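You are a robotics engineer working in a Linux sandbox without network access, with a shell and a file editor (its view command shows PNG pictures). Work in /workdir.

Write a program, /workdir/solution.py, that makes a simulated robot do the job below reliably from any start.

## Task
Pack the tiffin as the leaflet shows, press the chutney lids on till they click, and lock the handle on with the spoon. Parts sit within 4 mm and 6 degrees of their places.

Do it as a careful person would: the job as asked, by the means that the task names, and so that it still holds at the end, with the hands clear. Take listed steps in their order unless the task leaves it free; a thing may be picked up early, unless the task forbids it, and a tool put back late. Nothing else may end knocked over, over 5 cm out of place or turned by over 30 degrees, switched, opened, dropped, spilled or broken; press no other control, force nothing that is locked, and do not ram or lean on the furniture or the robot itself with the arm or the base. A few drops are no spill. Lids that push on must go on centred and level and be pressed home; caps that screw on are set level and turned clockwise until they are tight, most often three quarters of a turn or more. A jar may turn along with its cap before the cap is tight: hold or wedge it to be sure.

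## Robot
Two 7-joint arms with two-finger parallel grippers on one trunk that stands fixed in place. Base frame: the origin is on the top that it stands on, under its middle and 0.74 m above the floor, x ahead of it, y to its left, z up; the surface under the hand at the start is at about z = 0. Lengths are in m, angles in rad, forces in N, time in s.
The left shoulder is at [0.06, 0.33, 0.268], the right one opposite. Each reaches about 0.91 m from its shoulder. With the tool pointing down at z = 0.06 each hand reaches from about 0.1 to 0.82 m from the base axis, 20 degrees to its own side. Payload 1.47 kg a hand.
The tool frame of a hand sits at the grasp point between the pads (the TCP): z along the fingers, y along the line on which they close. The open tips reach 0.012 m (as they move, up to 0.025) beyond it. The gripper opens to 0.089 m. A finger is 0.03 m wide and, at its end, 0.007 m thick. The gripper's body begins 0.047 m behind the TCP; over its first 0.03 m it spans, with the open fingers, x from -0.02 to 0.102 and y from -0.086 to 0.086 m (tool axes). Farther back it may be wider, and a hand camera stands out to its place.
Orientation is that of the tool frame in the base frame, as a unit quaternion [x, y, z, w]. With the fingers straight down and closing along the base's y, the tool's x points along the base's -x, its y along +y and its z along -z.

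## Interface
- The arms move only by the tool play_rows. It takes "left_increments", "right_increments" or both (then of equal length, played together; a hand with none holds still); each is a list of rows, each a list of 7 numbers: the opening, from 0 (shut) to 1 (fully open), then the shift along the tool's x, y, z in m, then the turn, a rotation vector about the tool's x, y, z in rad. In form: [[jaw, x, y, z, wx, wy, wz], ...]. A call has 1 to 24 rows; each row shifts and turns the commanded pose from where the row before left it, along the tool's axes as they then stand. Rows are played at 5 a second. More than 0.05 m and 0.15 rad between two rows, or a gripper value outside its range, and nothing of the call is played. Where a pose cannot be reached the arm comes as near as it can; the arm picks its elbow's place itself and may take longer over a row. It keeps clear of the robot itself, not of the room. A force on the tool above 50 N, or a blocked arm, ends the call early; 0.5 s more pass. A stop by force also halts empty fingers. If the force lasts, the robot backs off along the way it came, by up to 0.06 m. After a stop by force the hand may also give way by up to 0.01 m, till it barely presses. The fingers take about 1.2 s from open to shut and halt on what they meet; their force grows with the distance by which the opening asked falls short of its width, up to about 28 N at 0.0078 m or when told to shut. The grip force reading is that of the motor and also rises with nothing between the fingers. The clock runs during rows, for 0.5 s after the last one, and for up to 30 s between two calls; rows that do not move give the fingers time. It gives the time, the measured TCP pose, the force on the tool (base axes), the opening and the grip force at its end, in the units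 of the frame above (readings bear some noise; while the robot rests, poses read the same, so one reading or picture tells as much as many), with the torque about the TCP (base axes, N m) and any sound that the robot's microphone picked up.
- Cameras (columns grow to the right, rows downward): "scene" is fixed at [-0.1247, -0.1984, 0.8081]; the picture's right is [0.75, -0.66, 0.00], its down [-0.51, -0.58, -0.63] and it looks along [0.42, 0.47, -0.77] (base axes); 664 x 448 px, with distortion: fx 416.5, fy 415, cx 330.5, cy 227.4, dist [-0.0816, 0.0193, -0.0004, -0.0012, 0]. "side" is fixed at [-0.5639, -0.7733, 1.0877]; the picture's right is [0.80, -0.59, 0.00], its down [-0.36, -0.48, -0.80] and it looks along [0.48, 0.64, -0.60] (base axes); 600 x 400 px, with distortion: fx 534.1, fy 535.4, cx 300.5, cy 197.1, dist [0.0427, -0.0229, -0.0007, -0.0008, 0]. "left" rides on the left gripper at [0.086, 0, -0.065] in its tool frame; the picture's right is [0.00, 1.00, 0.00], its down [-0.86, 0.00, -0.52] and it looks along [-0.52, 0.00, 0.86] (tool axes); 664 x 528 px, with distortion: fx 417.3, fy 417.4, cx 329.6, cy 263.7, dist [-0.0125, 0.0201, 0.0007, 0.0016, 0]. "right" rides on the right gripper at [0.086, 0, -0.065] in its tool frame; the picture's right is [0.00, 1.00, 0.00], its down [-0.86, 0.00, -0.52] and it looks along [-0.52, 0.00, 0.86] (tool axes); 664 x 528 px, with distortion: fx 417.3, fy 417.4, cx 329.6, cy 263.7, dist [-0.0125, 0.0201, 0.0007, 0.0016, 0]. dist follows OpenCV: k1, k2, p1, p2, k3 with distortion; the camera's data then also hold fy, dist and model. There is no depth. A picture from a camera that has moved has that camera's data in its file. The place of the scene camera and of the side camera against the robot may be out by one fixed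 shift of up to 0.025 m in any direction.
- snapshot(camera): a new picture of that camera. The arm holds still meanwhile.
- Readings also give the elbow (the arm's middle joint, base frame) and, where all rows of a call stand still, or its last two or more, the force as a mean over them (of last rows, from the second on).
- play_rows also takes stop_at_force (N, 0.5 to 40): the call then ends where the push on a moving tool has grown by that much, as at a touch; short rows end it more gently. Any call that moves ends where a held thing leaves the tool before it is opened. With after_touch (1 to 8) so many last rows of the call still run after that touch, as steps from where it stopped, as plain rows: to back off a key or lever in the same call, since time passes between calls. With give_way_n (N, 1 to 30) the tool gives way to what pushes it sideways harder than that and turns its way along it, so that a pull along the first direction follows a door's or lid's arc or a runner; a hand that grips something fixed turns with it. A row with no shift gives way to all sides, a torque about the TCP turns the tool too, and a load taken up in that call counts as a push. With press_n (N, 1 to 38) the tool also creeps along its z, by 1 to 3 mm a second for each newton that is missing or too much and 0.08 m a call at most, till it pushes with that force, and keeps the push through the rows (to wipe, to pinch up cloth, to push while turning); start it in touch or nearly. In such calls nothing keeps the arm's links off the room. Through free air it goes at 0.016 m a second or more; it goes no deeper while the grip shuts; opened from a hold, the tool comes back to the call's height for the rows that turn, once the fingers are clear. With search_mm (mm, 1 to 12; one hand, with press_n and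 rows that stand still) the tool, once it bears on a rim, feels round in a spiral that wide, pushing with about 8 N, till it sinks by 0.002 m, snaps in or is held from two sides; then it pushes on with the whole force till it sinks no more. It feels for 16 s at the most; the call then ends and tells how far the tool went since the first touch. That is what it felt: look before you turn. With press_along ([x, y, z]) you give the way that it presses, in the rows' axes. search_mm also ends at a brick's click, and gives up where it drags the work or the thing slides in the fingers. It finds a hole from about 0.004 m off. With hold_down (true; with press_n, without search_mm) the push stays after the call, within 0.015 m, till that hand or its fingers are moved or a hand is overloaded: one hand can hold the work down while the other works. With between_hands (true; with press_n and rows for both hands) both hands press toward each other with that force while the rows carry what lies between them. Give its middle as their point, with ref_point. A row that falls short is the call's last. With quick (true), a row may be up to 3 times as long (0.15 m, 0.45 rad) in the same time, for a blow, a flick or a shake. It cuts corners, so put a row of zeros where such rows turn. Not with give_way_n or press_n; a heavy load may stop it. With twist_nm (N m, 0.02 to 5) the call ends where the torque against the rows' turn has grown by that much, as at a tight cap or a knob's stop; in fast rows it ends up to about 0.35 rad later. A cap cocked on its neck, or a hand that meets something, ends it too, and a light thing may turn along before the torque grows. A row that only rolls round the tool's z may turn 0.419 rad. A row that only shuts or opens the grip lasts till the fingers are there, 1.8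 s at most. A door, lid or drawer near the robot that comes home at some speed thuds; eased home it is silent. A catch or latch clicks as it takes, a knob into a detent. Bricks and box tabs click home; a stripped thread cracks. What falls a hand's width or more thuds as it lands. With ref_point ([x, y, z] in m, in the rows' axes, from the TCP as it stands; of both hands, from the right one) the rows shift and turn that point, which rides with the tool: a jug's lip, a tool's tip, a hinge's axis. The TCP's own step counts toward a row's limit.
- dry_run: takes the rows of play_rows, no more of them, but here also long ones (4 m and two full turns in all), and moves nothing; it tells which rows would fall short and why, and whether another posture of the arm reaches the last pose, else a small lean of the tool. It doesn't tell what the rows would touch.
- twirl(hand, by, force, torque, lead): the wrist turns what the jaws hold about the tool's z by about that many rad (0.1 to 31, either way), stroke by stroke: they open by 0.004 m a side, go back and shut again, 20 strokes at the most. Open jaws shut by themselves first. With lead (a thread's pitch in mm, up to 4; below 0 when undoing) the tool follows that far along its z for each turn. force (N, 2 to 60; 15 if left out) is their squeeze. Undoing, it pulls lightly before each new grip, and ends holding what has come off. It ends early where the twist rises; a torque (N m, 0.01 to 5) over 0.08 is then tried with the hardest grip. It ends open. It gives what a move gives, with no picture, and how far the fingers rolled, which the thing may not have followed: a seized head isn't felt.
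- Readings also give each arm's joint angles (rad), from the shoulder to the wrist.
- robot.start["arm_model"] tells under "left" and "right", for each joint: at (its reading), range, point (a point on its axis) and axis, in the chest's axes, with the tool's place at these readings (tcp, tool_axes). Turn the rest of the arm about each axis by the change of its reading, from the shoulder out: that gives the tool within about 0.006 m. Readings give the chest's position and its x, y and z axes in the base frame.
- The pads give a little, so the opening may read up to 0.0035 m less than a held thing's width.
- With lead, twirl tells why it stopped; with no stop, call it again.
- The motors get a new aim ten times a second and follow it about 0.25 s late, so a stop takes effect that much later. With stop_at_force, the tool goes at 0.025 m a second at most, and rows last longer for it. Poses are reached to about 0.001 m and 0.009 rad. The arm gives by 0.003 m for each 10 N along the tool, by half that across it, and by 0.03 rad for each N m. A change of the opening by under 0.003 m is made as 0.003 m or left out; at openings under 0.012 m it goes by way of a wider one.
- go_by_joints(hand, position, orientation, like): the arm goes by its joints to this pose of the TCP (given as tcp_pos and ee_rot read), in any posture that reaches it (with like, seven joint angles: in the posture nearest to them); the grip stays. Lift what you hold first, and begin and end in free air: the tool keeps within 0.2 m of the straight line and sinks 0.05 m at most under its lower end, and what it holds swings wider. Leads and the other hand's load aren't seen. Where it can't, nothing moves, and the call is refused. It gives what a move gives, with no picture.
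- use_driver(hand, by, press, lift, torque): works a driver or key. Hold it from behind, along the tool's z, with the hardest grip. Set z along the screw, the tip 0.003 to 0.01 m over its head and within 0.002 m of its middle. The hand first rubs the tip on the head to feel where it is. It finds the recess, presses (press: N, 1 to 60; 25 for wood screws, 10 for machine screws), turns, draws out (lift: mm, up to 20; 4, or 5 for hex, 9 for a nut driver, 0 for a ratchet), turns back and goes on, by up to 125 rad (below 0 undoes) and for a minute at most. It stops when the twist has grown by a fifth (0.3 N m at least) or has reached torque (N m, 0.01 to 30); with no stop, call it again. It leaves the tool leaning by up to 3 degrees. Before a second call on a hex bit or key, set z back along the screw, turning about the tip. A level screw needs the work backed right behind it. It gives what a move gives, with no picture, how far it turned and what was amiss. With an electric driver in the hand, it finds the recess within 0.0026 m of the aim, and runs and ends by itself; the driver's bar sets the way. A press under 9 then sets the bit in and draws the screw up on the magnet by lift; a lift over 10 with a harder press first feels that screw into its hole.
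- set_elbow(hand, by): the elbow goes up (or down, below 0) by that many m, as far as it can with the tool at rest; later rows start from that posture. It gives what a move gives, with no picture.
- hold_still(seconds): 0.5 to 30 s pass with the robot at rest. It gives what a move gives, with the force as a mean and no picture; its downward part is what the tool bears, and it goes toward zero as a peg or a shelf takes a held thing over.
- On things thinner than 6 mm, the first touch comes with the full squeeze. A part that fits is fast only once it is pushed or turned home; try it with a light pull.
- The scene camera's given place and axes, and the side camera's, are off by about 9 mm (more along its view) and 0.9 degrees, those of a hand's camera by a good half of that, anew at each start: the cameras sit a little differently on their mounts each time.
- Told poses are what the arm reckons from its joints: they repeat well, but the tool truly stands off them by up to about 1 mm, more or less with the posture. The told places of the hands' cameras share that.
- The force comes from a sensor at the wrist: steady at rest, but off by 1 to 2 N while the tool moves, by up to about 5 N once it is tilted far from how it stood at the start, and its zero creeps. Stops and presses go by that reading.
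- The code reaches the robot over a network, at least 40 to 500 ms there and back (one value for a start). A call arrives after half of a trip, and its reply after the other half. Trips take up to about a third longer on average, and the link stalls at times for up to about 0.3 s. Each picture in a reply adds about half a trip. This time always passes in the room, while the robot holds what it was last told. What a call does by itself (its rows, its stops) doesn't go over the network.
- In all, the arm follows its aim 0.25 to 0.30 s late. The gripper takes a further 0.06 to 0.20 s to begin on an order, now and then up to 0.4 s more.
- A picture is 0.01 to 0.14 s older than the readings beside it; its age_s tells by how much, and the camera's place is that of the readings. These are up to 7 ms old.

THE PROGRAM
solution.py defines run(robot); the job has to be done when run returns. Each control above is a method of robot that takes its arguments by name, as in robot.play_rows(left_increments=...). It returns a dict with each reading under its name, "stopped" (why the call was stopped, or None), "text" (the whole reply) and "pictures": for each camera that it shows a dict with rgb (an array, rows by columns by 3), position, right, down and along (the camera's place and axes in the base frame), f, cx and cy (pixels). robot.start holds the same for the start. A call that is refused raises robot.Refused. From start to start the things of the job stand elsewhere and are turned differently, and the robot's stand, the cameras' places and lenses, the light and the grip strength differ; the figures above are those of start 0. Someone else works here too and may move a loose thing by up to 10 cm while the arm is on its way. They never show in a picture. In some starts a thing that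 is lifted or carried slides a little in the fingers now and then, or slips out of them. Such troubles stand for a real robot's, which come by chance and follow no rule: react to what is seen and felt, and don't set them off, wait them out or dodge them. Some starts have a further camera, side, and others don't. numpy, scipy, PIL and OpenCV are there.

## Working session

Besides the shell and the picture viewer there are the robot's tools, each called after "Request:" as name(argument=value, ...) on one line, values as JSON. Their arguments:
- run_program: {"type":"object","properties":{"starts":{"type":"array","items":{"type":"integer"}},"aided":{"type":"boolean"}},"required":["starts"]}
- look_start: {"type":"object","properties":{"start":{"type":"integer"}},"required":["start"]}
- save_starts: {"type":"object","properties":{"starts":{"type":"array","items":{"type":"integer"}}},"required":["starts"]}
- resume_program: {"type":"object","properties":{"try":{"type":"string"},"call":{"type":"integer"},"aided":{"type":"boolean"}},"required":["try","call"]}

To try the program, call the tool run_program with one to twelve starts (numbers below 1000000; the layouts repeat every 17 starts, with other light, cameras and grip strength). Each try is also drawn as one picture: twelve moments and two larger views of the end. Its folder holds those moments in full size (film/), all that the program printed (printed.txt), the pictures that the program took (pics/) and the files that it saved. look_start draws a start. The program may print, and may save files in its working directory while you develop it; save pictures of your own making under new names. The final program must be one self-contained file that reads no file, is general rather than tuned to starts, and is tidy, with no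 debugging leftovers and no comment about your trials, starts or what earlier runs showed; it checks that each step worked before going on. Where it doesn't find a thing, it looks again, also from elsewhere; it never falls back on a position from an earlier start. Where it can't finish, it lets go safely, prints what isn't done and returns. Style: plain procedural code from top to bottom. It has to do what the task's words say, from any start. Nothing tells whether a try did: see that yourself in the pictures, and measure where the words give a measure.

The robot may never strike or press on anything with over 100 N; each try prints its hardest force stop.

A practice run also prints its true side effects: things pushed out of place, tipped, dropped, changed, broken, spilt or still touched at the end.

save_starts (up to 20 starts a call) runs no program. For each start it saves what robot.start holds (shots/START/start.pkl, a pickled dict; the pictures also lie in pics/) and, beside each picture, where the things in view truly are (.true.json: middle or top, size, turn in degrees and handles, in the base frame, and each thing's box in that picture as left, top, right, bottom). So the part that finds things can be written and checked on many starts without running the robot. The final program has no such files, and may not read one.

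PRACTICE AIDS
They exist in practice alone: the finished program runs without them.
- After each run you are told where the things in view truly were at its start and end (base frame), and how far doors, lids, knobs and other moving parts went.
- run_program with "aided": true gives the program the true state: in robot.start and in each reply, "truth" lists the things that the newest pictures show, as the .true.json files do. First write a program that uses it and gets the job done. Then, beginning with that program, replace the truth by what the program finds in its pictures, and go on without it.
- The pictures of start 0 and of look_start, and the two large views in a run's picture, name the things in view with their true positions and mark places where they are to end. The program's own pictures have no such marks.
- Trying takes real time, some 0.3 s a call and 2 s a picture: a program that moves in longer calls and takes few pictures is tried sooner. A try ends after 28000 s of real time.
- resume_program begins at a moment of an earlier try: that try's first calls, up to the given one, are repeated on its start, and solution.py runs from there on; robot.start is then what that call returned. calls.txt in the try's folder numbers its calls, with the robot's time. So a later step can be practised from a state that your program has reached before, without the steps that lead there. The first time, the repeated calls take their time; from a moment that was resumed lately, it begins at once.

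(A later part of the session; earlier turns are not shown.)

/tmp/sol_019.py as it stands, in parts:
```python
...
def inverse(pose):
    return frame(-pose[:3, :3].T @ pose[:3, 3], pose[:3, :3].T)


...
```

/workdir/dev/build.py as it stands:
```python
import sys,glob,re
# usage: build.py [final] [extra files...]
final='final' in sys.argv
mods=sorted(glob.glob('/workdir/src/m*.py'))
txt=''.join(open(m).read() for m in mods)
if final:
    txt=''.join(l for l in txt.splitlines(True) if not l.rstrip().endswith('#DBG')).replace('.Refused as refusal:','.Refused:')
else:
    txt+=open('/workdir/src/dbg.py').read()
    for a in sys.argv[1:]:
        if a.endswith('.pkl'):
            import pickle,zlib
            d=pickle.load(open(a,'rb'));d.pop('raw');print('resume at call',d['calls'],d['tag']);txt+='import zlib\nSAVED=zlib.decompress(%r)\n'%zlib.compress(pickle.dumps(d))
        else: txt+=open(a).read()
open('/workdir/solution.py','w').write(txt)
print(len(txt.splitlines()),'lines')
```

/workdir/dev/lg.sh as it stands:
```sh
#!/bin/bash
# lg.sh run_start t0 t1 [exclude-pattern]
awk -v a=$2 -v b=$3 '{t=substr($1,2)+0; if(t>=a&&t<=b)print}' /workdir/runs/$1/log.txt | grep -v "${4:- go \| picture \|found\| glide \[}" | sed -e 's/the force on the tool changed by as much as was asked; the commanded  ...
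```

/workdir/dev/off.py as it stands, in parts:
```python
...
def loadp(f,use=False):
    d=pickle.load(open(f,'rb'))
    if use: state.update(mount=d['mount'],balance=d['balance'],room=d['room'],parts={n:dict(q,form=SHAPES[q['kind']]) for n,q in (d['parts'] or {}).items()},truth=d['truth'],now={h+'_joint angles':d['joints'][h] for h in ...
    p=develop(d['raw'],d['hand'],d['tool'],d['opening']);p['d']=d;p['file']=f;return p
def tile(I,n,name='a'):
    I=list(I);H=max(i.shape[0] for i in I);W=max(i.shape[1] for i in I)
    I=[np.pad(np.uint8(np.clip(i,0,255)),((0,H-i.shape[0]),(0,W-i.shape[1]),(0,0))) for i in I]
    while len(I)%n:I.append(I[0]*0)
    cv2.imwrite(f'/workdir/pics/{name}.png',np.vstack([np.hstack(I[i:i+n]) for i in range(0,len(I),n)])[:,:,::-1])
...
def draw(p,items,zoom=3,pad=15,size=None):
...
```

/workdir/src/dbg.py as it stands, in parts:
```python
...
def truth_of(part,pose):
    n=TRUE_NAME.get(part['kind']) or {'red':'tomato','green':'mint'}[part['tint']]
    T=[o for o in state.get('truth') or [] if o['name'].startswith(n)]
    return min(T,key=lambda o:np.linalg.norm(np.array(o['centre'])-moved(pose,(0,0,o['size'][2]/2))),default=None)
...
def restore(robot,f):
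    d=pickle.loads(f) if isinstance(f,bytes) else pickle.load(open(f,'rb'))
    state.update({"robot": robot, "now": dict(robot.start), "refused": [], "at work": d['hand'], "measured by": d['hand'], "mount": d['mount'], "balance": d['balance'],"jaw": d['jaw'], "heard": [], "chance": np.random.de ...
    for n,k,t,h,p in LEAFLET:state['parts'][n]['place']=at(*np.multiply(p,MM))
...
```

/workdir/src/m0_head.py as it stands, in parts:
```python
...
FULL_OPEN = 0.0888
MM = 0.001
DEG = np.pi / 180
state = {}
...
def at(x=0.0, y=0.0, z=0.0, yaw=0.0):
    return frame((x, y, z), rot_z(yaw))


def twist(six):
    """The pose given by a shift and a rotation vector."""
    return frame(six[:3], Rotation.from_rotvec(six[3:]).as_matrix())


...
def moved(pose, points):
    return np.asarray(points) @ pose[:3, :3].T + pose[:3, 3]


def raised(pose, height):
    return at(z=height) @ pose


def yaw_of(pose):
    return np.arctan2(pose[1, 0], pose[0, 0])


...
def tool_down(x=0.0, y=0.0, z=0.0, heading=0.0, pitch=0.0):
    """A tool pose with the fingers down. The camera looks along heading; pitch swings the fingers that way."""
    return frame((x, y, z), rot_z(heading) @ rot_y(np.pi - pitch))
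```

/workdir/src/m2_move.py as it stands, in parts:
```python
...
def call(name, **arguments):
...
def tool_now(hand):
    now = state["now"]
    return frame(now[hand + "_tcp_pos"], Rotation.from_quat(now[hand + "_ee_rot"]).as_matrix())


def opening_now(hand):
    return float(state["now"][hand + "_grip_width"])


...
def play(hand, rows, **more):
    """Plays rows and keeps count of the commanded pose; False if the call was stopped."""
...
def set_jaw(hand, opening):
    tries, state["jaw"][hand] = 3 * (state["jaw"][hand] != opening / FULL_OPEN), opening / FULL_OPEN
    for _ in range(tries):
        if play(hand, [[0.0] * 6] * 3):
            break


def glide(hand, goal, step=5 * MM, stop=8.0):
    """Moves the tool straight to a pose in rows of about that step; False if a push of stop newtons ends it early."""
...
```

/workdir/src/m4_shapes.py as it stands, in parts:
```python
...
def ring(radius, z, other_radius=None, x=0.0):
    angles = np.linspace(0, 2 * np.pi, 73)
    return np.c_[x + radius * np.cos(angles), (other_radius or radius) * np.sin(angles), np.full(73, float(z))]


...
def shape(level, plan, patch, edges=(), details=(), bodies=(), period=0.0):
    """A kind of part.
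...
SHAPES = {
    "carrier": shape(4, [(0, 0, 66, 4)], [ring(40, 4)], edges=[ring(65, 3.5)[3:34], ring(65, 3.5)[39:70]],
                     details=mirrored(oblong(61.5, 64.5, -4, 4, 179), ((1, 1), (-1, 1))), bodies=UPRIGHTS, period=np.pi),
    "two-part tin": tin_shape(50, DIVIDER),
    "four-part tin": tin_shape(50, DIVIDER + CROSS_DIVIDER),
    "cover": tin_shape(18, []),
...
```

```bash
cd /workdir; awk '$2>395 && $2<414' runs/025_start17/calls.txt; dev/lg.sh 025_start17 392 413 " go \| picture " | cut -c1-170; grep -h "picture.*hold first roll" runs/025_start17/log.txt; cat dev/x_roll.py | head -40
```

```text
189 395.1 s play_rows
190 396.1 s play_rows
191 397.8 s play_rows
192 398.7 s play_rows
193 399.7 s play_rows
194 403.6 s play_rows
195 405.0 s play_rows
196 406.5 s play_rows
197 412.3 s play_rows
[392.9] hold first roll 0.8 0.53 off grip [ 0. 0.7 0.4 0. -8.1 0.4] slid [ 0.7 0.4 0.4 0. -2.9 -0.7] true [ 0.1 -0.4 0.3] y-0.3 t1/0 0.0247
[392.9] track lower tin 0.6 moved [ 0.1 0.5 0. -0. 0. 1.4] true [ 0. -0.7 0. ] y-0.4 t0/0 hold first roll
[394.2] glide [273.8 363.7 90.8] [ 1.2 -0.3 0.6 -0.1 5.6 1.7] [-0.2 0.3 -0.3] 0.0247
[395.1] glide [273.8 363.7 87.8] [ 0.9 -0.4 1.1 1.3 4.2 1.7] [-0.3 0.2 -0.3] 0.0247
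[396.1] glide [274. 363.2 84.8] [ 0.9 -0.1 0.4 1.3 4.2 1.7] [-0.2 0.2 -0.3] 0.0247
[397.8] glide [273.9 362.9 70.5] [0.7 0.4 0.7 1.3 4.2 1.7] [-0.1 0. -0.6] 0.0247
[398.7] glide [273.6 363. 67.5] [ 0.6 0.5 0.5 -0.1 5.6 1.7] [-0.2 0.2 -0.7] 0.0247
[399.7] glide [273.4 363.1 64.5] [ 1.2 0.1 1. -0.1 5.6 1.7] [-0.1 0. -0.8] 0.0247
[403.6] REBASE [ 0.3 1.7 -0.8]
[405.0] glide [273.6 362.7 54.5] [-0.9 -0.1 0.1 -0.1 5.6 1.7] [ 0. 0. -0.6] 0.0247
[405.0] lowered first roll [0. 0.] -0.1 at [-0.3 -1.9] lead [-0.2 -1. ] [ 0. 0. -0.6] [0.0, 0.02, 0.0]
[412.3] REBASE [-0.1 -1. 1.8]
[383.5]   picture 39 left hold first roll
[392.9]   picture 40 left hold first roll
def true_pose(part,pose):
    o=truth_of(part,pose);per=part['form']['period']/DEG or 360
    y=yaw_of(pose)/DEG;y=y+((o['yaw']-y+per/2)%per-per/2)*bool(part['form']['period'])
    return at(*o['centre'][:2],pose[2,3],y*DEG),o
def run(robot):
    restore(robot,SAVED);rng=np.random.default_rng(0)
    part=state['parts']['first roll'];plan=make_plan(part,part['pose'],False);h=plan['hand']
    take_over(h);set_jaw(h,0.042);reach(h,plan['over part'])
    print(robot.dry_run(**{h+'_increments':[[0.5,0,0,0.03,0,0,0]]}))
    print(robot.dry_run(**{h+'_increments':[[0.5,*(moved(inverse(tool_now(h)),SHOULDER[h]-(0,0,0.15))),0,0,0]]}))
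    home=part['pose']@plan['pick turn'];home[2,3]=0.004;pose=home
    def snap():call('snapshot',camera=h)
    snap()
    for H,tight,loose in [(35,25.5,31),(35,25.5,40),(37,25,31),(37,25,40),(39,24.5,33),(32,26,40),(32,25.5,31)]:
        out=[]
        for k in range(5):
            pose,o=true_pose(part,pose);tool=tool_down(z=H*MM)
            glide(h,raised(pose@tool,0.03));glide(h,pose@tool);set_jaw(h,tight*MM);w=opening_now(h)
            glide(h,raised(home@tool,0.04))
            if k==0:
                call('hold_still',seconds=25);snap();out.append(f"held {w*1000:.1f} {off_truth(part,raised(home,0.04))}")
            glide(h,raised(home@tool,(44.2-H)*MM));set_jaw(h,loose*MM);glide(h,raised(home@tool,0.04));set_jaw(h,0.044);snap()
            out.append(off_truth(part,home))
        print(H,tight,loose,' | '.join(out).replace('. ',' ').replace('  ',' '))
```

```bash
cd /workdir; cat > solution.py <<'EOF'
import numpy as np,cv2
def run(robot):
    I=[]
    def show(tag):
        r=robot.snapshot(camera='left');I.append(r['pictures']['left']['rgb'][::-1,::-1][0:420,130:530])
        print(tag,r['left_tcp_pos'],r['left_grip_width'],r['left_grasp_force'],r['left_ft_force'],[(o['centre'],o['tilt']) for o in r['truth'] if 'roll' in o['name'] and o['centre'][1]>0.3])
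    show('before')
    robot.play_rows(left_increments=[[27/88.8,0,0,0,0,0,0]]*3);show('27')
    robot.play_rows(left_increments=[[31/88.8,0,0,0,0,0,0]]*3);show('31')
    cv2.imwrite('v.png',np.hstack(I)[:,:,::-1])
EOF
```

```text
(no output)
```

Request:
resume_program(try="025_start17", call=195, aided=true)

```text
start 17: the program crashed; ended at 405 s after 1 calls; force stops 0; side effects: tiffin roll2 is still touched; picture: runs/026_start17/film.png
truly, at the start (base frame, m): tiffin carrier middle [0.254, 0.364, 0.09], turned -90.0 degrees; two-part tiffin tin middle [0.098, 0.518, 0.025], turned 175.0 degrees; two-part tiffin tin middle [0.176, 0.673, 0.025], turned -169.0 degrees; four-part tiffin tin middle [0.386, 0.739, 0.025], turned 137.0 degrees; shallow tiffin cover middle [0.396, 0.47, 0.009], turned -89.0 degrees; carrying handle middle [0.411, 0.322, 0.025], turned -2.0 degrees; locking spoon middle [0.45, 0.132, 0.019], turned -87.0 degrees; cheela roll middle [0.236, 0.238, 0.015], turned -4.0 degrees; cheela roll middle [0.233, 0.179, 0.015], turned 1.0 degrees; laddu middle [0.2, 0.121, 0.019], turned 88.0 degrees; laddu middle [0.197, 0.059, 0.019], turned 158.0 degrees; laddu middle [0.262, 0.118, 0.019], turned -132.0 degrees; laddu middle [0.259, 0.056, 0.019], turned -62.0 degrees; mint chutney pot middle [0.125, -0.072, 0.014], turned -137.0 degrees; tomato chutney pot middle [0.381, 0.171, 0.014], turned 24.0 degrees; chutney pot lid middle [0.628, 0.04, 0.005], turned 91.0 degrees
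truly, at the end (base frame, m): tiffin carrier middle [0.254, 0.365, 0.09], turned -89.0 degrees; two-part tiffin tin middle [0.098, 0.518, 0.025], turned 175.0 degrees; two-part tiffin tin middle [0.254, 0.364, 0.029], turned 91.0 degrees; four-part tiffin tin middle [0.386, 0.739, 0.025], turned 137.0 degrees; shallow tiffin cover middle [0.396, 0.47, 0.009], turned -89.0 degrees; carrying handle middle [0.411, 0.322, 0.025], turned -2.0 degrees; locking spoon middle [0.45, 0.132, 0.019], turned -87.0 degrees; cheela roll middle [0.236, 0.238, 0.015], turned -4.0 degrees; cheela roll middle [0.274, 0.362, 0.033], turned -89.0 degrees; laddu middle [0.2, 0.121, 0.019], turned 88.0 degrees; laddu middle [0.197, 0.059, 0.019], turned 158.0 degrees; laddu middle [0.262, 0.118, 0.019], turned -132.0 degrees; laddu middle [0.259, 0.056, 0.019], turned -62.0 degrees; mint chutney pot middle [0.125, -0.072, 0.014], turned -137.0 degrees; tomato chutney pot middle [0.381, 0.171, 0.014], turned 24.0 degrees; chutney pot lid middle [0.628, 0.04, 0.005], turned 91.0 degrees
Traceback (most recent call last):
  File "solution.py", line 7, in run
    show('before')
    ~~~~^^^^^^^^^^
  File "solution.py", line 6, in show
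    print(tag,r['left_tcp_pos'],r['left_grip_width'],r['left_grasp_force'],r['left_ft_force'],[(o['centre'],o['tilt']) for o in r['truth'] if 'roll' in o['name'] and o['centre'][1]>0.3])
              ~^^^^^^^^^^^^^^^^
KeyError: 'left_tcp_pos'
```

```bash
cd /workdir; sed -i "s/r=robot.snapshot(camera='left');/r=robot.hold_still(seconds=0.5);r.update(robot.snapshot(camera='left'));/" solution.py
```

```text
(no output)
```

Request:
resume_program(try="025_start17", call=195, aided=true)

```text
start 17: the program ran to its end; ended at 412 s after 8 calls; force stops 0; side effects: none; picture: runs/027_start17/film.png
truly, at the start (base frame, m): tiffin carrier middle [0.254, 0.364, 0.09], turned -90.0 degrees; two-part tiffin tin middle [0.098, 0.518, 0.025], turned 175.0 degrees; two-part tiffin tin middle [0.176, 0.673, 0.025], turned -169.0 degrees; four-part tiffin tin middle [0.386, 0.739, 0.025], turned 137.0 degrees; shallow tiffin cover middle [0.396, 0.47, 0.009], turned -89.0 degrees; carrying handle middle [0.411, 0.322, 0.025], turned -2.0 degrees; locking spoon middle [0.45, 0.132, 0.019], turned -87.0 degrees; cheela roll middle [0.236, 0.238, 0.015], turned -4.0 degrees; cheela roll middle [0.233, 0.179, 0.015], turned 1.0 degrees; laddu middle [0.2, 0.121, 0.019], turned 88.0 degrees; laddu middle [0.197, 0.059, 0.019], turned 158.0 degrees; laddu middle [0.262, 0.118, 0.019], turned -132.0 degrees; laddu middle [0.259, 0.056, 0.019], turned -62.0 degrees; mint chutney pot middle [0.125, -0.072, 0.014], turned -137.0 degrees; tomato chutney pot middle [0.381, 0.171, 0.014], turned 24.0 degrees; chutney pot lid middle [0.628, 0.04, 0.005], turned 91.0 degrees
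truly, at the end (base frame, m): tiffin carrier middle [0.254, 0.365, 0.09], turned -89.0 degrees; two-part tiffin tin middle [0.098, 0.518, 0.025], turned 175.0 degrees; two-part tiffin tin middle [0.254, 0.364, 0.029], turned 91.0 degrees; four-part tiffin tin middle [0.386, 0.739, 0.025], turned 137.0 degrees; shallow tiffin cover middle [0.396, 0.47, 0.009], turned -89.0 degrees; carrying handle middle [0.411, 0.322, 0.025], turned -2.0 degrees; locking spoon middle [0.45, 0.132, 0.019], turned -87.0 degrees; cheela roll middle [0.236, 0.238, 0.015], turned -4.0 degrees; cheela roll middle [0.27, 0.363, 0.022], turned -89.0 degrees; laddu middle [0.2, 0.121, 0.019], turned 88.0 degrees; laddu middle [0.197, 0.059, 0.019], turned 158.0 degrees; laddu middle [0.262, 0.118, 0.019], turned -132.0 degrees; laddu middle [0.259, 0.056, 0.019], turned -62.0 degrees; mint chutney pot middle [0.125, -0.072, 0.014], turned -137.0 degrees; tomato chutney pot middle [0.381, 0.171, 0.014], turned 24.0 degrees; chutney pot lid middle [0.628, 0.04, 0.005], turned 91.0 degrees
before [0.2733, 0.3619, 0.0545] 0.0247 2.5 [0.0, -0.1, -0.6] [([0.274, 0.362, 0.033], 1)]
27 [0.2733, 0.362, 0.0549] 0.0271 0.1 [-0.3, 0.0, -0.1] [([0.27, 0.363, 0.022], 31)]
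31 [0.2733, 0.362, 0.0549] 0.0312 0.1 [-0.1, 0.2, 0.0] [([0.27, 0.363, 0.022], 31)]
```

View /workdir/runs/027_start17/v.png

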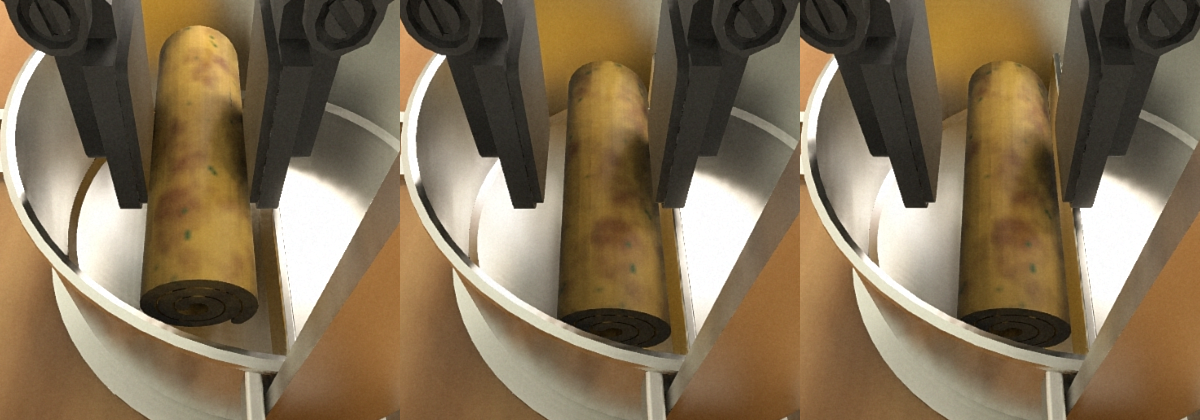

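```bash
cd /workdir; cat > solution.py <<'EOF'
import numpy as np,cv2
from scipy.spatial.transform import Rotation
def run(robot):
    def show(tag):
        r=robot.hold_still(seconds=0.5);r.update(robot.snapshot(camera='left'))
        print(tag,r['left_tcp_pos'],r['left_grip_width'],r['left_grasp_force'],r['left_ft_force'],[(o['centre'],o['tilt']) for o in r['truth'] if 'roll' in o['name'] and o['centre'][1]>0.3])
    R=Rotation.from_quat(robot.start['left_ee_rot']).as_matrix()
    robot.play_rows(left_increments=[[23.7/88.8,*(R.T@d*0.001),0,0,0] for d in ([0,2,3],[0,0,0],[0,0,-1.5],[0,0,-1.5])])
    show('before')
    robot.play_rows(left_increments=[[31/88.8,0,0,0,0,0,0]]*3);show('31')
EOF
cat > /tmp/t.py <<'EOF'
exec(open('dev/off.py').read())
I=[]
for n in (35,36):
    p=loadp(f'runs/025_start17/p{n-1:03d}.pkl',True);T=state['parts']['lower tin']['pose'];print(p['d']['tag'])
    SHAPES['x']=shape(1,[(0,0,60,50)],[ring(3,3)],edges=[ring(54,6)]);SHAPES['y']=shape(1,[(0,0,60,50)],[ring(3,3)],edges=[ring(54,9),ring(60.2,49)])
    I.append(draw(p,[('x',T),('y',T)],size=640))
tile(I,2)
EOF
python3 /tmp/t.py
```

```text
hold lower tinTraceback (most recent call last):
  File "/tmp/t.py", line 6, in <module>
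    I.append(draw(p,[('x',T),('y',T)],size=640))
             ~~~~^^^^^^^^^^^^^^^^^^^^^^^^^^^^^^
  File "<string>", line 27, in draw
    return umr_minimum(a, axis, None, out, keepdims, initial, where)
ValueError: zero-size array to reduction operation minimum which has no identity
```

Request:
resume_program(try="025_start17", call=195, aided=true)

```text
start 17: the program ran to its end; ended at 411 s after 6 calls; force stops 0; side effects: none; picture: runs/028_start17/film.png
truly, at the start (base frame, m): tiffin carrier middle [0.254, 0.364, 0.09], turned -90.0 degrees; two-part tiffin tin middle [0.098, 0.518, 0.025], turned 175.0 degrees; two-part tiffin tin middle [0.176, 0.673, 0.025], turned -169.0 degrees; four-part tiffin tin middle [0.386, 0.739, 0.025], turned 137.0 degrees; shallow tiffin cover middle [0.396, 0.47, 0.009], turned -89.0 degrees; carrying handle middle [0.411, 0.322, 0.025], turned -2.0 degrees; locking spoon middle [0.45, 0.132, 0.019], turned -87.0 degrees; cheela roll middle [0.236, 0.238, 0.015], turned -4.0 degrees; cheela roll middle [0.233, 0.179, 0.015], turned 1.0 degrees; laddu middle [0.2, 0.121, 0.019], turned 88.0 degrees; laddu middle [0.197, 0.059, 0.019], turned 158.0 degrees; laddu middle [0.262, 0.118, 0.019], turned -132.0 degrees; laddu middle [0.259, 0.056, 0.019], turned -62.0 degrees; mint chutney pot middle [0.125, -0.072, 0.014], turned -137.0 degrees; tomato chutney pot middle [0.381, 0.171, 0.014], turned 24.0 degrees; chutney pot lid middle [0.628, 0.04, 0.005], turned 91.0 degrees
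truly, at the end (base frame, m): tiffin carrier middle [0.254, 0.365, 0.09], turned -89.0 degrees; two-part tiffin tin middle [0.098, 0.518, 0.025], turned 175.0 degrees; two-part tiffin tin middle [0.254, 0.364, 0.029], turned 91.0 degrees; four-part tiffin tin middle [0.386, 0.739, 0.025], turned 137.0 degrees; shallow tiffin cover middle [0.396, 0.47, 0.009], turned -89.0 degrees; carrying handle middle [0.411, 0.322, 0.025], turned -2.0 degrees; locking spoon middle [0.45, 0.132, 0.019], turned -87.0 degrees; cheela roll middle [0.236, 0.238, 0.015], turned -4.0 degrees; cheela roll middle [0.27, 0.364, 0.022], turned -89.0 degrees; laddu middle [0.2, 0.121, 0.019], turned 88.0 degrees; laddu middle [0.197, 0.059, 0.019], turned 158.0 degrees; laddu middle [0.262, 0.118, 0.019], turned -132.0 degrees; laddu middle [0.259, 0.056, 0.019], turned -62.0 degrees; mint chutney pot middle [0.125, -0.072, 0.014], turned -137.0 degrees; tomato chutney pot middle [0.381, 0.171, 0.014], turned 24.0 degrees; chutney pot lid middle [0.628, 0.04, 0.005], turned 91.0 degrees
before [0.2729, 0.3638, 0.055] 0.0247 2.4 [0.1, 0.0, -0.6] [([0.273, 0.364, 0.033], 1)]
31 [0.2729, 0.3639, 0.055] 0.0312 0.1 [0.0, 0.1, -0.3] [([0.27, 0.364, 0.022], 31)]
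```

View /workdir/pics/a.png

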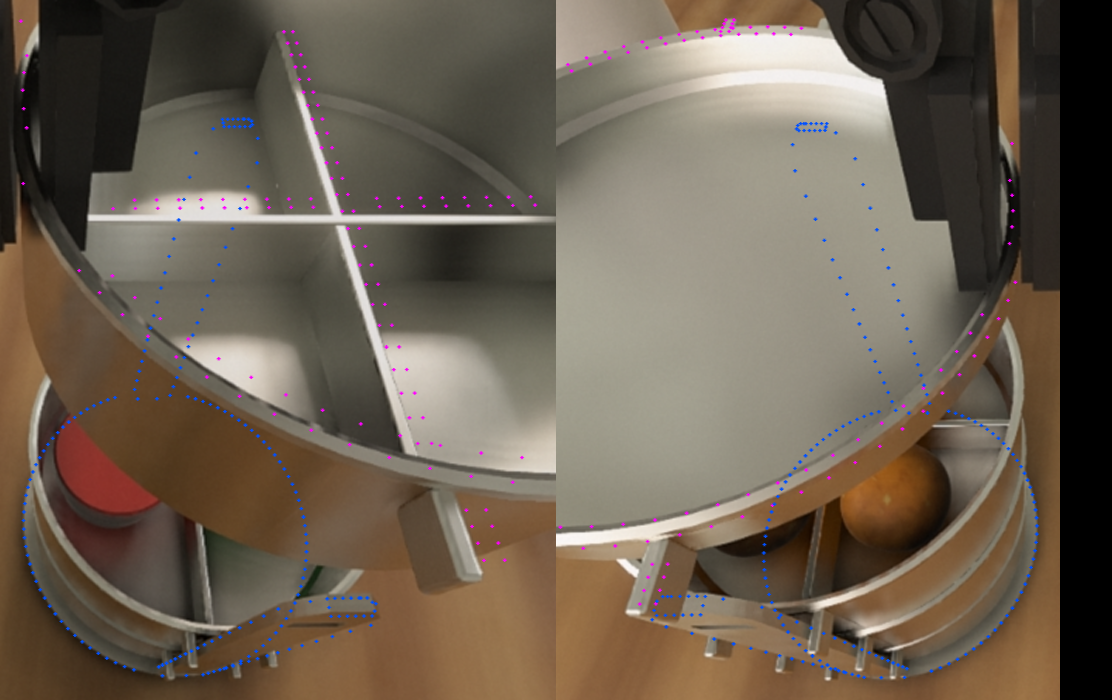

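```bash
cd /workdir; sed -i 's#\[\[31/88.8,0,0,0,0,0,0\]\]\*3#[[44/88.8,0,0,0,0,0,0]]*3#' solution.py
```

```text
(no output)
```

Request:
resume_program(try="025_start17", call=195, aided=true)

```text
start 17: the program ran to its end; ended at 411 s after 6 calls; force stops 0; side effects: none; picture: runs/029_start17/film.png
truly, at the start (base frame, m): tiffin carrier middle [0.254, 0.364, 0.09], turned -90.0 degrees; two-part tiffin tin middle [0.098, 0.518, 0.025], turned 175.0 degrees; two-part tiffin tin middle [0.176, 0.673, 0.025], turned -169.0 degrees; four-part tiffin tin middle [0.386, 0.739, 0.025], turned 137.0 degrees; shallow tiffin cover middle [0.396, 0.47, 0.009], turned -89.0 degrees; carrying handle middle [0.411, 0.322, 0.025], turned -2.0 degrees; locking spoon middle [0.45, 0.132, 0.019], turned -87.0 degrees; cheela roll middle [0.236, 0.238, 0.015], turned -4.0 degrees; cheela roll middle [0.233, 0.179, 0.015], turned 1.0 degrees; laddu middle [0.2, 0.121, 0.019], turned 88.0 degrees; laddu middle [0.197, 0.059, 0.019], turned 158.0 degrees; laddu middle [0.262, 0.118, 0.019], turned -132.0 degrees; laddu middle [0.259, 0.056, 0.019], turned -62.0 degrees; mint chutney pot middle [0.125, -0.072, 0.014], turned -137.0 degrees; tomato chutney pot middle [0.381, 0.171, 0.014], turned 24.0 degrees; chutney pot lid middle [0.628, 0.04, 0.005], turned 91.0 degrees
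truly, at the end (base frame, m): tiffin carrier middle [0.254, 0.365, 0.09], turned -89.0 degrees; two-part tiffin tin middle [0.098, 0.518, 0.025], turned 175.0 degrees; two-part tiffin tin middle [0.254, 0.364, 0.029], turned 91.0 degrees; four-part tiffin tin middle [0.386, 0.739, 0.025], turned 137.0 degrees; shallow tiffin cover middle [0.396, 0.47, 0.009], turned -89.0 degrees; carrying handle middle [0.411, 0.322, 0.025], turned -2.0 degrees; locking spoon middle [0.45, 0.132, 0.019], turned -87.0 degrees; cheela roll middle [0.236, 0.238, 0.015], turned -4.0 degrees; cheela roll middle [0.27, 0.364, 0.022], turned -89.0 degrees; laddu middle [0.2, 0.121, 0.019], turned 88.0 degrees; laddu middle [0.197, 0.059, 0.019], turned 158.0 degrees; laddu middle [0.262, 0.118, 0.019], turned -132.0 degrees; laddu middle [0.259, 0.056, 0.019], turned -62.0 degrees; mint chutney pot middle [0.125, -0.072, 0.014], turned -137.0 degrees; tomato chutney pot middle [0.381, 0.171, 0.014], turned 24.0 degrees; chutney pot lid middle [0.628, 0.04, 0.005], turned 91.0 degrees
before [0.2729, 0.3638, 0.055] 0.0247 2.4 [0.1, 0.0, -0.6] [([0.273, 0.364, 0.033], 1)]
31 [0.2729, 0.3639, 0.055] 0.0444 0.1 [-0.1, 0.1, -0.3] [([0.27, 0.364, 0.022], 31)]
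```

```bash
cd /workdir; cat > solution.py <<'EOF'
import numpy as np,cv2
from scipy.spatial.transform import Rotation
def run(robot):
    I=[]
    def show(tag):
        r=robot.hold_still(seconds=0.5);r.update(robot.snapshot(camera='left'));I.append(r['pictures']['left']['rgb'][::-1,::-1][20:380,150:500])
        print(tag,r['left_tcp_pos'],r['left_grip_width'],r['left_grasp_force'],r['left_ft_force'],[(o['centre'],o['tilt'],o['yaw']) for o in r['truth'] if ('roll' in o['name'] or 'two' in o['name']) and 0.4>o['centre'][1]>0.3])
    R=Rotation.from_quat(robot.start['left_ee_rot']).as_matrix()
    def go(j,D,**k):
        r=robot.play_rows(left_increments=[[j/88.8,*(R.T@d*0.001),0,0,0] for d in D],**k)
        if r['stopped']:print(r['stopped'][:70])
    go(23.7,([3.3,2,3],[0,0,0],[0,0,-1.5],[0,0,-1.5]));show('over')
    go(23.7,[[0,0,-0.6]]*23,stop_at_force=1.5);show('down')
    go(28,[[0,0,0]]*3);show('open')
    go(28,[[0,0,1]]*16);show('up')
    cv2.imwrite('v.png',np.hstack(I)[:,:,::-1])
EOF
```

```text
(no output)
```

Request:
resume_program(try="025_start17", call=195, aided=true)

```text
start 17: the program ran to its end; ended at 422 s after 12 calls; force stops 0; side effects: none; picture: runs/030_start17/film.png
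truly, at the start (base frame, m): tiffin carrier middle [0.254, 0.364, 0.09], turned -90.0 degrees; two-part tiffin tin middle [0.098, 0.518, 0.025], turned 175.0 degrees; two-part tiffin tin middle [0.176, 0.673, 0.025], turned -169.0 degrees; four-part tiffin tin middle [0.386, 0.739, 0.025], turned 137.0 degrees; shallow tiffin cover middle [0.396, 0.47, 0.009], turned -89.0 degrees; carrying handle middle [0.411, 0.322, 0.025], turned -2.0 degrees; locking spoon middle [0.45, 0.132, 0.019], turned -87.0 degrees; cheela roll middle [0.236, 0.238, 0.015], turned -4.0 degrees; cheela roll middle [0.233, 0.179, 0.015], turned 1.0 degrees; laddu middle [0.2, 0.121, 0.019], turned 88.0 degrees; laddu middle [0.197, 0.059, 0.019], turned 158.0 degrees; laddu middle [0.262, 0.118, 0.019], turned -132.0 degrees; laddu middle [0.259, 0.056, 0.019], turned -62.0 degrees; mint chutney pot middle [0.125, -0.072, 0.014], turned -137.0 degrees; tomato chutney pot middle [0.381, 0.171, 0.014], turned 24.0 degrees; chutney pot lid middle [0.628, 0.04, 0.005], turned 91.0 degrees
truly, at the end (base frame, m): tiffin carrier middle [0.254, 0.365, 0.09], turned -89.0 degrees; two-part tiffin tin middle [0.098, 0.518, 0.025], turned 175.0 degrees; two-part tiffin tin middle [0.253, 0.364, 0.029], turned 91.0 degrees; four-part tiffin tin middle [0.386, 0.739, 0.025], turned 137.0 degrees; shallow tiffin cover middle [0.396, 0.47, 0.009], turned -89.0 degrees; carrying handle middle [0.411, 0.322, 0.025], turned -2.0 degrees; locking spoon middle [0.45, 0.132, 0.019], turned -87.0 degrees; cheela roll middle [0.236, 0.238, 0.015], turned -4.0 degrees; cheela roll middle [0.277, 0.364, 0.021], turned -89.0 degrees; laddu middle [0.2, 0.121, 0.019], turned 88.0 degrees; laddu middle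 [0.197, 0.059, 0.019], turned 158.0 degrees; laddu middle [0.262, 0.118, 0.019], turned -132.0 degrees; laddu middle [0.259, 0.056, 0.019], turned -62.0 degrees; mint chutney pot middle [0.125, -0.072, 0.014], turned -137.0 degrees; tomato chutney pot middle [0.381, 0.171, 0.014], turned 24.0 degrees; chutney pot lid middle [0.628, 0.04, 0.005], turned 91.0 degrees
over [0.2763, 0.3637, 0.055] 0.0247 2.4 [0.0, 0.1, -0.5] [([0.254, 0.364, 0.029], 0, 91.0), ([0.276, 0.364, 0.033], 1, -89.0)]
stopped in row 18 (left hand): the force on the tool changed by as muc
down [0.2764, 0.3639, 0.0452] 0.0247 2.5 [-0.1, 0.0, 0.0] [([0.254, 0.364, 0.029], 0, 91.0), ([0.277, 0.364, 0.024], 1, -89.0)]
open [0.2764, 0.364, 0.0452] 0.0283 0.1 [-0.3, 0.2, -0.3] [([0.253, 0.364, 0.029], 0, 91.0), ([0.277, 0.364, 0.021], 0, -89.0)]
up [0.2764, 0.3645, 0.0612] 0.0283 0.0 [-0.3, 0.3, -0.1] [([0.253, 0.364, 0.029], 0, 91.0), ([0.277, 0.364, 0.021], 0, -89.0)]
```

```bash
cd /workdir; grep -h "picture.*pick first roll" runs/025_start2[14]/log.txt | head -1; cat > dev/x.py <<'EOF'
def true_pose(part,pose):
    o=truth_of(part,pose);per=part['form']['period']/DEG or 360
    y=yaw_of(pose)/DEG;y=y+((o['yaw']-y+per/2)%per-per/2)*bool(part['form']['period'])
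    return at(*o['centre'][:2],pose[2,3],y*DEG),o
def run(robot):
    restore(robot,SAVED);h=state['at work']
    def snap():call('snapshot',camera=h)
    snap()
    for name,Hs in (('first roll',(35.5,37,38.5)),('second roll',(34,32.5,31))):
        part=state['parts'][name];home=part['pose'].copy();home[2,3]=0.004
        if (home@tool_down())[:3,0]@tool_now(h)[:3,0]<0:home=home@at(yaw=np.pi)
        pose=home;tipped=False
        for H in Hs:
            out=[]
            for lean in (0,2,-2,4,-4,7,-7):
                pose,o=true_pose(part,pose);tool=tool_down(z=H*MM)
                if o['tilt']>10:tipped=True;break
                glide(h,raised(pose@tool,0.025));glide(h,pose@tool,2.5*MM);z=tool_now(h)[2,3]-0.004
                for j in (30.4,27.2,24):set_jaw(h,j*MM)
                f=state['now'][h+'_grasp_force']
                L=home@twist([0,0,0.011,lean*DEG,0,0])@at(z=-0.011)
                glide(h,raised(L@tool,0.02));glide(h,raised(L@tool,(44.2-H)*MM));snap();c=truth_of(part,home)['centre'][2]
                set_jaw(h,0.031);set_jaw(h,0.042);glide(h,raised(home@tool,0.025));snap()
                o=truth_of(part,home)
                out.append(f"L{lean} z{z*1000:.1f} {f}N d{c*1000-15:.0f} y{moved(inverse(home),o['centre'])[1]*1000:.0f} t{o['tilt']}")
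            print(H,' | '.join(out))
            if tipped:break
EOF
python3 dev/build.py runs/025_start21/p037.pkl dev/x.py
```

```text
[340.1]   picture 37 right pick first roll
resume at call 155 pick first roll
1793 lines
```

Request:
resume_program(try="025_start21", call=155, aided=true)

```text
start 21: the program ran to its end; ended at 1114 s after 511 calls; force stops 0; side effects: tiffin roll1 broken; tiffin roll2 broken; picture: runs/031_start21/film.png
truly, at the start (base frame, m): tiffin carrier middle [0.132, 0.089, 0.09], turned 10.0 degrees; two-part tiffin tin middle [0.249, 0.271, 0.025], turned -104.0 degrees; two-part tiffin tin middle [0.144, 0.485, 0.025], turned -116.0 degrees; four-part tiffin tin middle [0.37, 0.441, 0.025], turned 7.0 degrees; shallow tiffin cover middle [0.407, 0.268, 0.009], turned -95.0 degrees; carrying handle middle [0.316, 0.126, 0.025], turned -5.0 degrees; locking spoon middle [0.459, -0.131, 0.019], turned -90.0 degrees; cheela roll middle [0.216, -0.062, 0.015], turned 12.0 degrees; cheela roll middle [0.23, -0.12, 0.015], turned 17.0 degrees; laddu middle [0.214, -0.185, 0.019], turned 104.0 degrees; laddu middle [0.229, -0.245, 0.019], turned 174.0 degrees; laddu middle [0.275, -0.17, 0.019], turned -116.0 degrees; laddu middle [0.29, -0.23, 0.019], turned -46.0 degrees; mint chutney pot middle [0.383, -0.095, 0.014], turned 86.0 degrees; tomato chutney pot middle [0.558, -0.272, 0.014], turned 1.0 degrees; chutney pot lid middle [0.407, 0.009, 0.005], turned 103.0 degrees
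truly, at the end (base frame, m): tiffin carrier middle [0.132, 0.089, 0.09], turned 10.0 degrees; two-part tiffin tin middle [0.132, 0.089, 0.029], turned 9.0 degrees; two-part tiffin tin middle [0.144, 0.485, 0.025], turned -116.0 degrees; four-part tiffin tin middle [0.37, 0.441, 0.025], turned 7.0 degrees; shallow tiffin cover middle [0.407, 0.268, 0.009], turned -95.0 degrees; carrying handle middle [0.316, 0.126, 0.025], turned -5.0 degrees; locking spoon middle [0.459, -0.131, 0.019], turned -90.0 degrees; cheela roll middle [0.216, -0.063, 0.015], turned 12.0 degrees; cheela roll middle [0.23, -0.122, 0.015], turned 18.0 degrees; laddu middle [0.214, -0.185, 0.019], turned 104.0 degrees; laddu middle [0.229, -0.245, 0.019], turned 174.0 degrees; laddu middle [0.275, -0.17, 0.019], turned -116.0 degrees; laddu middle [0.292, -0.222, 0.018], turned -42.0 degrees; mint chutney pot middle [0.383, -0.095, 0.014], turned 86.0 degrees; tomato chutney pot middle [0.558, -0.272, 0.014], turned 1.0 degrees; chutney pot lid middle [0.407, 0.009, 0.005], turned 103.0 degrees
35.5 L0 z36.1 0.7N d0 y0 t0 | L2 z35.2 0.1N d0 y0 t0 | L-2 z35.6 0.1N d0 y0 t0 | L4 z35.6 0.1N d0 y0 t0 | L-4 z35.1 0.1N d0 y0 t0 | L7 z34.5 0.0N d0 y0 t0 | L-7 z34.9 0.4N d0 y0 t0
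37 L0 z35.9 0.1N d0 y0 t0 | L2 z36.0 0.1N d0 y0 t0 | L-2 z37.1 0.0N d0 y0 t0 | L4 z37.1 0.1N d0 y0 t0 | L-4 z36.8 0.0N d0 y0 t0 | L7 z36.9 0.0N d0 y1 t0 | L-7 z36.2 0.7N d0 y1 t0
38.5 L0 z37.9 0.0N d0 y1 t0 | L2 z37.5 0.1N d0 y1 t0 | L-2 z37.4 0.0N d0 y1 t0 | L4 z37.1 0.1N d0 y1 t0 | L-4 z37.2 0.2N d0 y1 t0 | L7 z39.0 0.0N d0 y1 t0 | L-7 z38.6 0.1N d0 y1 t0
34 L0 z34.2 0.3N d0 y-0 t0 | L2 z34.0 0.9N d0 y-0 t0 | L-2 z33.3 0.8N d0 y-0 t0 | L4 z33.7 0.4N d0 y-0 t0 | L-4 z33.4 0.3N d0 y-0 t0 | L7 z32.9 0.2N d0 y1 t0 | L-7 z33.4 0.5N d0 y1 t0
32.5 L0 z32.0 0.0N d0 y1 t0 | L2 z31.6 0.0N d0 y0 t0 | L-2 z31.9 0.2N d0 y1 t0 | L4 z32.0 0.1N d0 y0 t0 | L-4 z31.5 0.6N d0 y0 t0 | L7 z31.1 0.3N d0 y0 t0 | L-7 z31.4 0.1N d0 y0 t0
31 L0 z30.3 0.3N d0 y0 t0 | L2 z30.1 0.0N d0 y0 t0 | L-2 z31.2 0.4N d0 y-1 t0 | L4 z31.6 0.3N d0 y0 t0 | L-4 z31.4 0.2N d0 y0 t0 | L7 z32.2 0.0N d0 y1 t0 | L-7 z31.2 0.3N d0 y2 t0
```

```bash
cd /workdir; cat > dev/x.py <<'EOF'
def true_pose(part,pose):
    o=truth_of(part,pose);per=part['form']['period']/DEG or 360
    y=yaw_of(pose)/DEG;y=y+((o['yaw']-y+per/2)%per-per/2)*bool(part['form']['period'])
    return at(*o['centre'][:2],pose[2,3],y*DEG),o
def run(robot):
    restore(robot,SAVED);h=state['at work']
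    def snap():call('snapshot',camera=h)
    def rd():return f"{opening_now(h)*1000:.1f}/{state['now'][h+'_grasp_force']}"
    snap()
    for name,Xs in (('first roll',(28.6,28,27.5,27,26.5,26,27,25.5,27,25,27,24.5,27,25)),('second roll',(26.4,)*8+(25.8,)*6)):
        part=state['parts'][name];home=part['pose'].copy();home[2,3]=0.004
        if (home@tool_down())[:3,0]@tool_now(h)[:3,0]<0:home=home@at(yaw=np.pi)
        pose=home;out=[];tool=tool_down(z=0.0335)
        glide(h,raised(pose@tool,0.025))
        for x in Xs:
            pose,o=true_pose(part,pose);glide(h,pose@tool,2.5*MM);s=''
            for j in (x+6.4,x+3.2):set_jaw(h,j*MM)
            state['jaw'][h]=x*MM/FULL_OPEN
            s+='' if play(h,[[0.0]*6]) else '!';s+=rd()
            s+=' ' if play(h,[[0.0]*6]*8) else '!';s+=rd()
            s+='' if glide(h,raised(pose@tool,0.0107)) else '!';snap();c=truth_of(part,home)['centre'][2]
            s+=' '+rd()
            set_jaw(h,0.036);snap()
            out.append(f"{x}: {s} d{c*1000-15:.0f} t{truth_of(part,home)['tilt']}")
        print('\n'.join(out));set_jaw(h,0.042);glide(h,raised(pose@tool,0.025))
EOF
python3 dev/build.py runs/025_start21/p037.pkl dev/x.py
```

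```text
resume at call 155 pick first roll
1791 lines
```

Request:
resume_program(try="025_start21", call=155, aided=true)

```text
start 21: the program ran to its end; ended at 717 s after 259 calls; force stops 0; side effects: none; picture: runs/032_start21/film.png
truly, at the start (base frame, m): tiffin carrier middle [0.132, 0.089, 0.09], turned 10.0 degrees; two-part tiffin tin middle [0.249, 0.271, 0.025], turned -104.0 degrees; two-part tiffin tin middle [0.144, 0.485, 0.025], turned -116.0 degrees; four-part tiffin tin middle [0.37, 0.441, 0.025], turned 7.0 degrees; shallow tiffin cover middle [0.407, 0.268, 0.009], turned -95.0 degrees; carrying handle middle [0.316, 0.126, 0.025], turned -5.0 degrees; locking spoon middle [0.459, -0.131, 0.019], turned -90.0 degrees; cheela roll middle [0.216, -0.062, 0.015], turned 12.0 degrees; cheela roll middle [0.23, -0.12, 0.015], turned 17.0 degrees; laddu middle [0.214, -0.185, 0.019], turned 104.0 degrees; laddu middle [0.229, -0.245, 0.019], turned 174.0 degrees; laddu middle [0.275, -0.17, 0.019], turned -116.0 degrees; laddu middle [0.29, -0.23, 0.019], turned -46.0 degrees; mint chutney pot middle [0.383, -0.095, 0.014], turned 86.0 degrees; tomato chutney pot middle [0.558, -0.272, 0.014], turned 1.0 degrees; chutney pot lid middle [0.407, 0.009, 0.005], turned 103.0 degrees
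truly, at the end (base frame, m): tiffin carrier middle [0.132, 0.089, 0.09], turned 10.0 degrees; two-part tiffin tin middle [0.132, 0.089, 0.029], turned 9.0 degrees; two-part tiffin tin middle [0.144, 0.485, 0.025], turned -116.0 degrees; four-part tiffin tin middle [0.37, 0.441, 0.025], turned 7.0 degrees; shallow tiffin cover middle [0.407, 0.268, 0.009], turned -95.0 degrees; carrying handle middle [0.316, 0.126, 0.025], turned -5.0 degrees; locking spoon middle [0.459, -0.131, 0.019], turned -90.0 degrees; cheela roll middle [0.215, -0.063, 0.015], turned 12.0 degrees; cheela roll middle [0.233, -0.12, 0.015], turned 17.0 degrees; laddu middle [0.214, -0.185, 0.019], turned 104.0 degrees; laddu middle [0.229, -0.245, 0.019], turned 174.0 degrees; laddu middle [0.284, -0.17, 0.018], turned -112.0 degrees; laddu middle [0.292, -0.222, 0.018], turned -42.0 degrees; mint chutney pot middle [0.383, -0.095, 0.014], turned 86.0 degrees; tomato chutney pot middle [0.558, -0.272, 0.014], turned 1.0 degrees; chutney pot lid middle [0.407, 0.009, 0.005], turned 103.0 degrees
28.6: 28.9/0.1 28.9/0.1 28.9/0.1 d0 t0
28: 28.1/0.1 28.1/0.5 28.1/0.0 d0 t0
27.5: 27.3/0.8 27.3/0.6 26.7/0.0 d0 t0
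27: 27.3/0.8 27.3/1.1 26.7/0.1 d0 t0
26.5: 30.5/0.7!26.5/0.1 25.9/0.0 d0 t0
26: 26.5/0.1 26.5/0.1 25.9/0.1 d0 t0
27: 27.3/0.0 27.3/0.1 27.3/0.0 d0 t0
25.5: 25.7/0.2 25.7/0.3 25.1/0.1 d0 t0
27: 27.3/0.0 27.3/0.1 27.3/0.1 d0 t0
25: !28.4/0.1 24.8/0.6 24.3/0.0 d0 t0
27: 26.5/0.1 26.5/0.1 26.5/0.0 d0 t0
24.5: 22.7/11.7!28.1/0.0 24.3/0.6 d0 t0
27: 26.7/0.1 26.7/0.0 26.7/0.1 d0 t0
25: 25.1/0.5 25.1/0.1 24.8/0.1 d0 t0
26.4: 26.5/1.3 26.5/1.0 26.5/1.0 d10 t0
26.4: 26.5/0.4 26.5/1.2 26.5/1.1 d10 t0
26.4: 26.7/0.8 26.7/0.2 26.7/0.6 d11 t0
26.4: 23.5/0.2!26.5/0.7 26.5/0.3 d0 t0
26.4: 26.5/0.6 26.5/0.7 26.5/0.6 d9 t0
26.4: 26.5/0.1 26.5/0.2 26.5/1.4 d0 t0
26.4: 26.5/0.9 26.5/1.2 26.5/0.7 d10 t0
26.4: 26.5/0.3 26.5/0.5 26.5/1.0 d11 t0
25.8: 25.1/1.5 25.1/1.4 25.1/1.3 d11 t0
25.8: 25.1/1.7 25.1/1.7 25.1/2.0 d11 t0
25.8: 25.7/1.6 25.7/2.2 25.7/1.7 d11 t0
25.8: 29.7/0.4!25.7/1.1 25.7/0.5 d10 t0
25.8: 25.7/0.7 25.7/0.9 25.7/0.7 d10 t0
25.8: 25.9/0.7 25.9/0.4 25.7/0.1 d0 t0
```

```bash
cd /workdir; sed -i "s/(28.6,28,27.5,27,26.5,26,27,25.5,27,25,27,24.5,27,25)/(26.4,25.8,25.2,25.2,25.2,26.4,24.6,24.6,24.6,26.4,24,24,26.4,23.2,26.4,22.4,26.4)/; s/(26.4,)\*8+(25.8,)\*6/(25.3,)*14+(26.4,)/; s/for j in (x+6.4,x+3.2)/for j in (x+4.4,)/; s/print('\\\\n'.join(out))/print(' | '.join(out))/" dev/x.py; python3 dev/build.py runs/025_start21/p037.pkl dev/x.py
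```

```text
resume at call 155 pick first roll
1791 lines
```

Request:
resume_program(try="025_start21", call=155, aided=true)

```text
start 21: the program ran to its end; ended at 724 s after 264 calls; force stops 0; side effects: tiffin roll1 broken; picture: runs/033_start21/film.png
truly, at the start (base frame, m): tiffin carrier middle [0.132, 0.089, 0.09], turned 10.0 degrees; two-part tiffin tin middle [0.249, 0.271, 0.025], turned -104.0 degrees; two-part tiffin tin middle [0.144, 0.485, 0.025], turned -116.0 degrees; four-part tiffin tin middle [0.37, 0.441, 0.025], turned 7.0 degrees; shallow tiffin cover middle [0.407, 0.268, 0.009], turned -95.0 degrees; carrying handle middle [0.316, 0.126, 0.025], turned -5.0 degrees; locking spoon middle [0.459, -0.131, 0.019], turned -90.0 degrees; cheela roll middle [0.216, -0.062, 0.015], turned 12.0 degrees; cheela roll middle [0.23, -0.12, 0.015], turned 17.0 degrees; laddu middle [0.214, -0.185, 0.019], turned 104.0 degrees; laddu middle [0.229, -0.245, 0.019], turned 174.0 degrees; laddu middle [0.275, -0.17, 0.019], turned -116.0 degrees; laddu middle [0.29, -0.23, 0.019], turned -46.0 degrees; mint chutney pot middle [0.383, -0.095, 0.014], turned 86.0 degrees; tomato chutney pot middle [0.558, -0.272, 0.014], turned 1.0 degrees; chutney pot lid middle [0.407, 0.009, 0.005], turned 103.0 degrees
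truly, at the end (base frame, m): tiffin carrier middle [0.132, 0.089, 0.09], turned 10.0 degrees; two-part tiffin tin middle [0.132, 0.089, 0.029], turned 9.0 degrees; two-part tiffin tin middle [0.144, 0.485, 0.025], turned -116.0 degrees; four-part tiffin tin middle [0.37, 0.441, 0.025], turned 7.0 degrees; shallow tiffin cover middle [0.407, 0.268, 0.009], turned -95.0 degrees; carrying handle middle [0.316, 0.126, 0.025], turned -5.0 degrees; locking spoon middle [0.459, -0.131, 0.019], turned -90.0 degrees; cheela roll middle [0.217, -0.065, 0.015], turned 14.0 degrees; cheela roll middle [0.228, -0.124, 0.015], turned 17.0 degrees; laddu middle [0.208, -0.191, 0.018], turned 108.0 degrees; laddu middle [0.233, -0.254, 0.018], turned 178.0 degrees; laddu middle [0.284, -0.17, 0.018], turned -112.0 degrees; laddu middle [0.293, -0.222, 0.018], turned -42.0 degrees; mint chutney pot middle [0.383, -0.095, 0.014], turned 86.0 degrees; tomato chutney pot middle [0.558, -0.272, 0.014], turned 1.0 degrees; chutney pot lid middle [0.407, 0.009, 0.005], turned 103.0 degrees
26.4: 26.5/1.4 26.5/1.2 26.5/1.0 d11 t0 | 25.8: 25.7/2.2 25.7/1.7! 24.8/0.1 d0 t0 | 25.2: 25.7/1.3 25.7/1.1 25.7/1.8 d12 t0 | 25.2: 24.8/2.2 24.3/2.7 24.3/1.7 d11 t0 | 25.2: 24.8/2.3 24.8/1.8 24.8/1.8 d11 t0 | 26.4: 24.3/12.8!26.7/0.0 26.7/0.0 d0 t0 | 24.6: 24.0/2.7 24.0/1.9 24.0/1.3 d11 t0 | 24.6: 24.0/1.6 24.0/1.2 24.0/1.9 d11 t0 | 24.6: 24.0/2.3 24.0/1.5 24.0/1.5 d11 t0 | 26.4: 26.7/0.0 26.7/0.1 26.7/0.1 d0 t0 | 24: 24.3/1.5 24.3/1.3 24.3/1.2 d11 t0 | 24: 24.0/1.7 24.0/1.7 24.0/1.5 d11 t0 | 26.4: 26.7/0.1 26.7/0.0 26.7/0.0 d0 t0 | 23.2: 23.5/2.4 23.5/1.4 23.5/2.1 d12 t0 | 26.4: 26.5/0.5 26.5/0.2 26.5/0.1 d0 t0 | 22.4: 19.7/18.7!22.7/1.5 22.7/0.9 d10 t1 | 26.4: 26.5/0.2 26.5/0.2 26.5/0.1 d0 t1
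25.3: 25.9/1.4 25.9/1.3 25.9/0.9 d11 t0 | 25.3: 25.1/1.6 25.1/1.9 25.1/1.6 d11 t0 | 25.3: 25.9/0.9 25.9/1.3 25.9/1.5 d11 t0 | 25.3: 24.8/2.1 24.8/2.0 24.8/2.5 d11 t0 | 25.3: 24.8/7.3!27.3/4.1! 24.8/0.1 d0 t0 | 25.3: 25.1/1.1 25.1/0.9 25.1/0.6 d11 t0 | 25.3: 25.1/1.2 25.1/1.1 25.1/0.2 d11 t0 | 25.3: 25.1/1.1 25.1/0.7 25.1/1.4 d10 t0 | 25.3: 25.7/0.8 25.7/1.1 25.7/0.1 d0 t0 | 25.3: 25.7/0.9 25.7/0.7 25.7/0.4 d10 t0 | 25.3: 25.7/1.1 25.7/1.0 25.1/0.1 d0 t0 | 25.3: 25.7/0.5 25.7/0.6 25.7/0.1 d10 t0 | 25.3: 25.7/0.8 25.7/0.5 25.7/0.8 d1 t0 | 25.3: 25.7/0.5 25.7/0.9 25.7/0.5 d8 t0 | 26.4: 26.5/0.5 26.5/0.7 25.9/0.2 d0 t0
```

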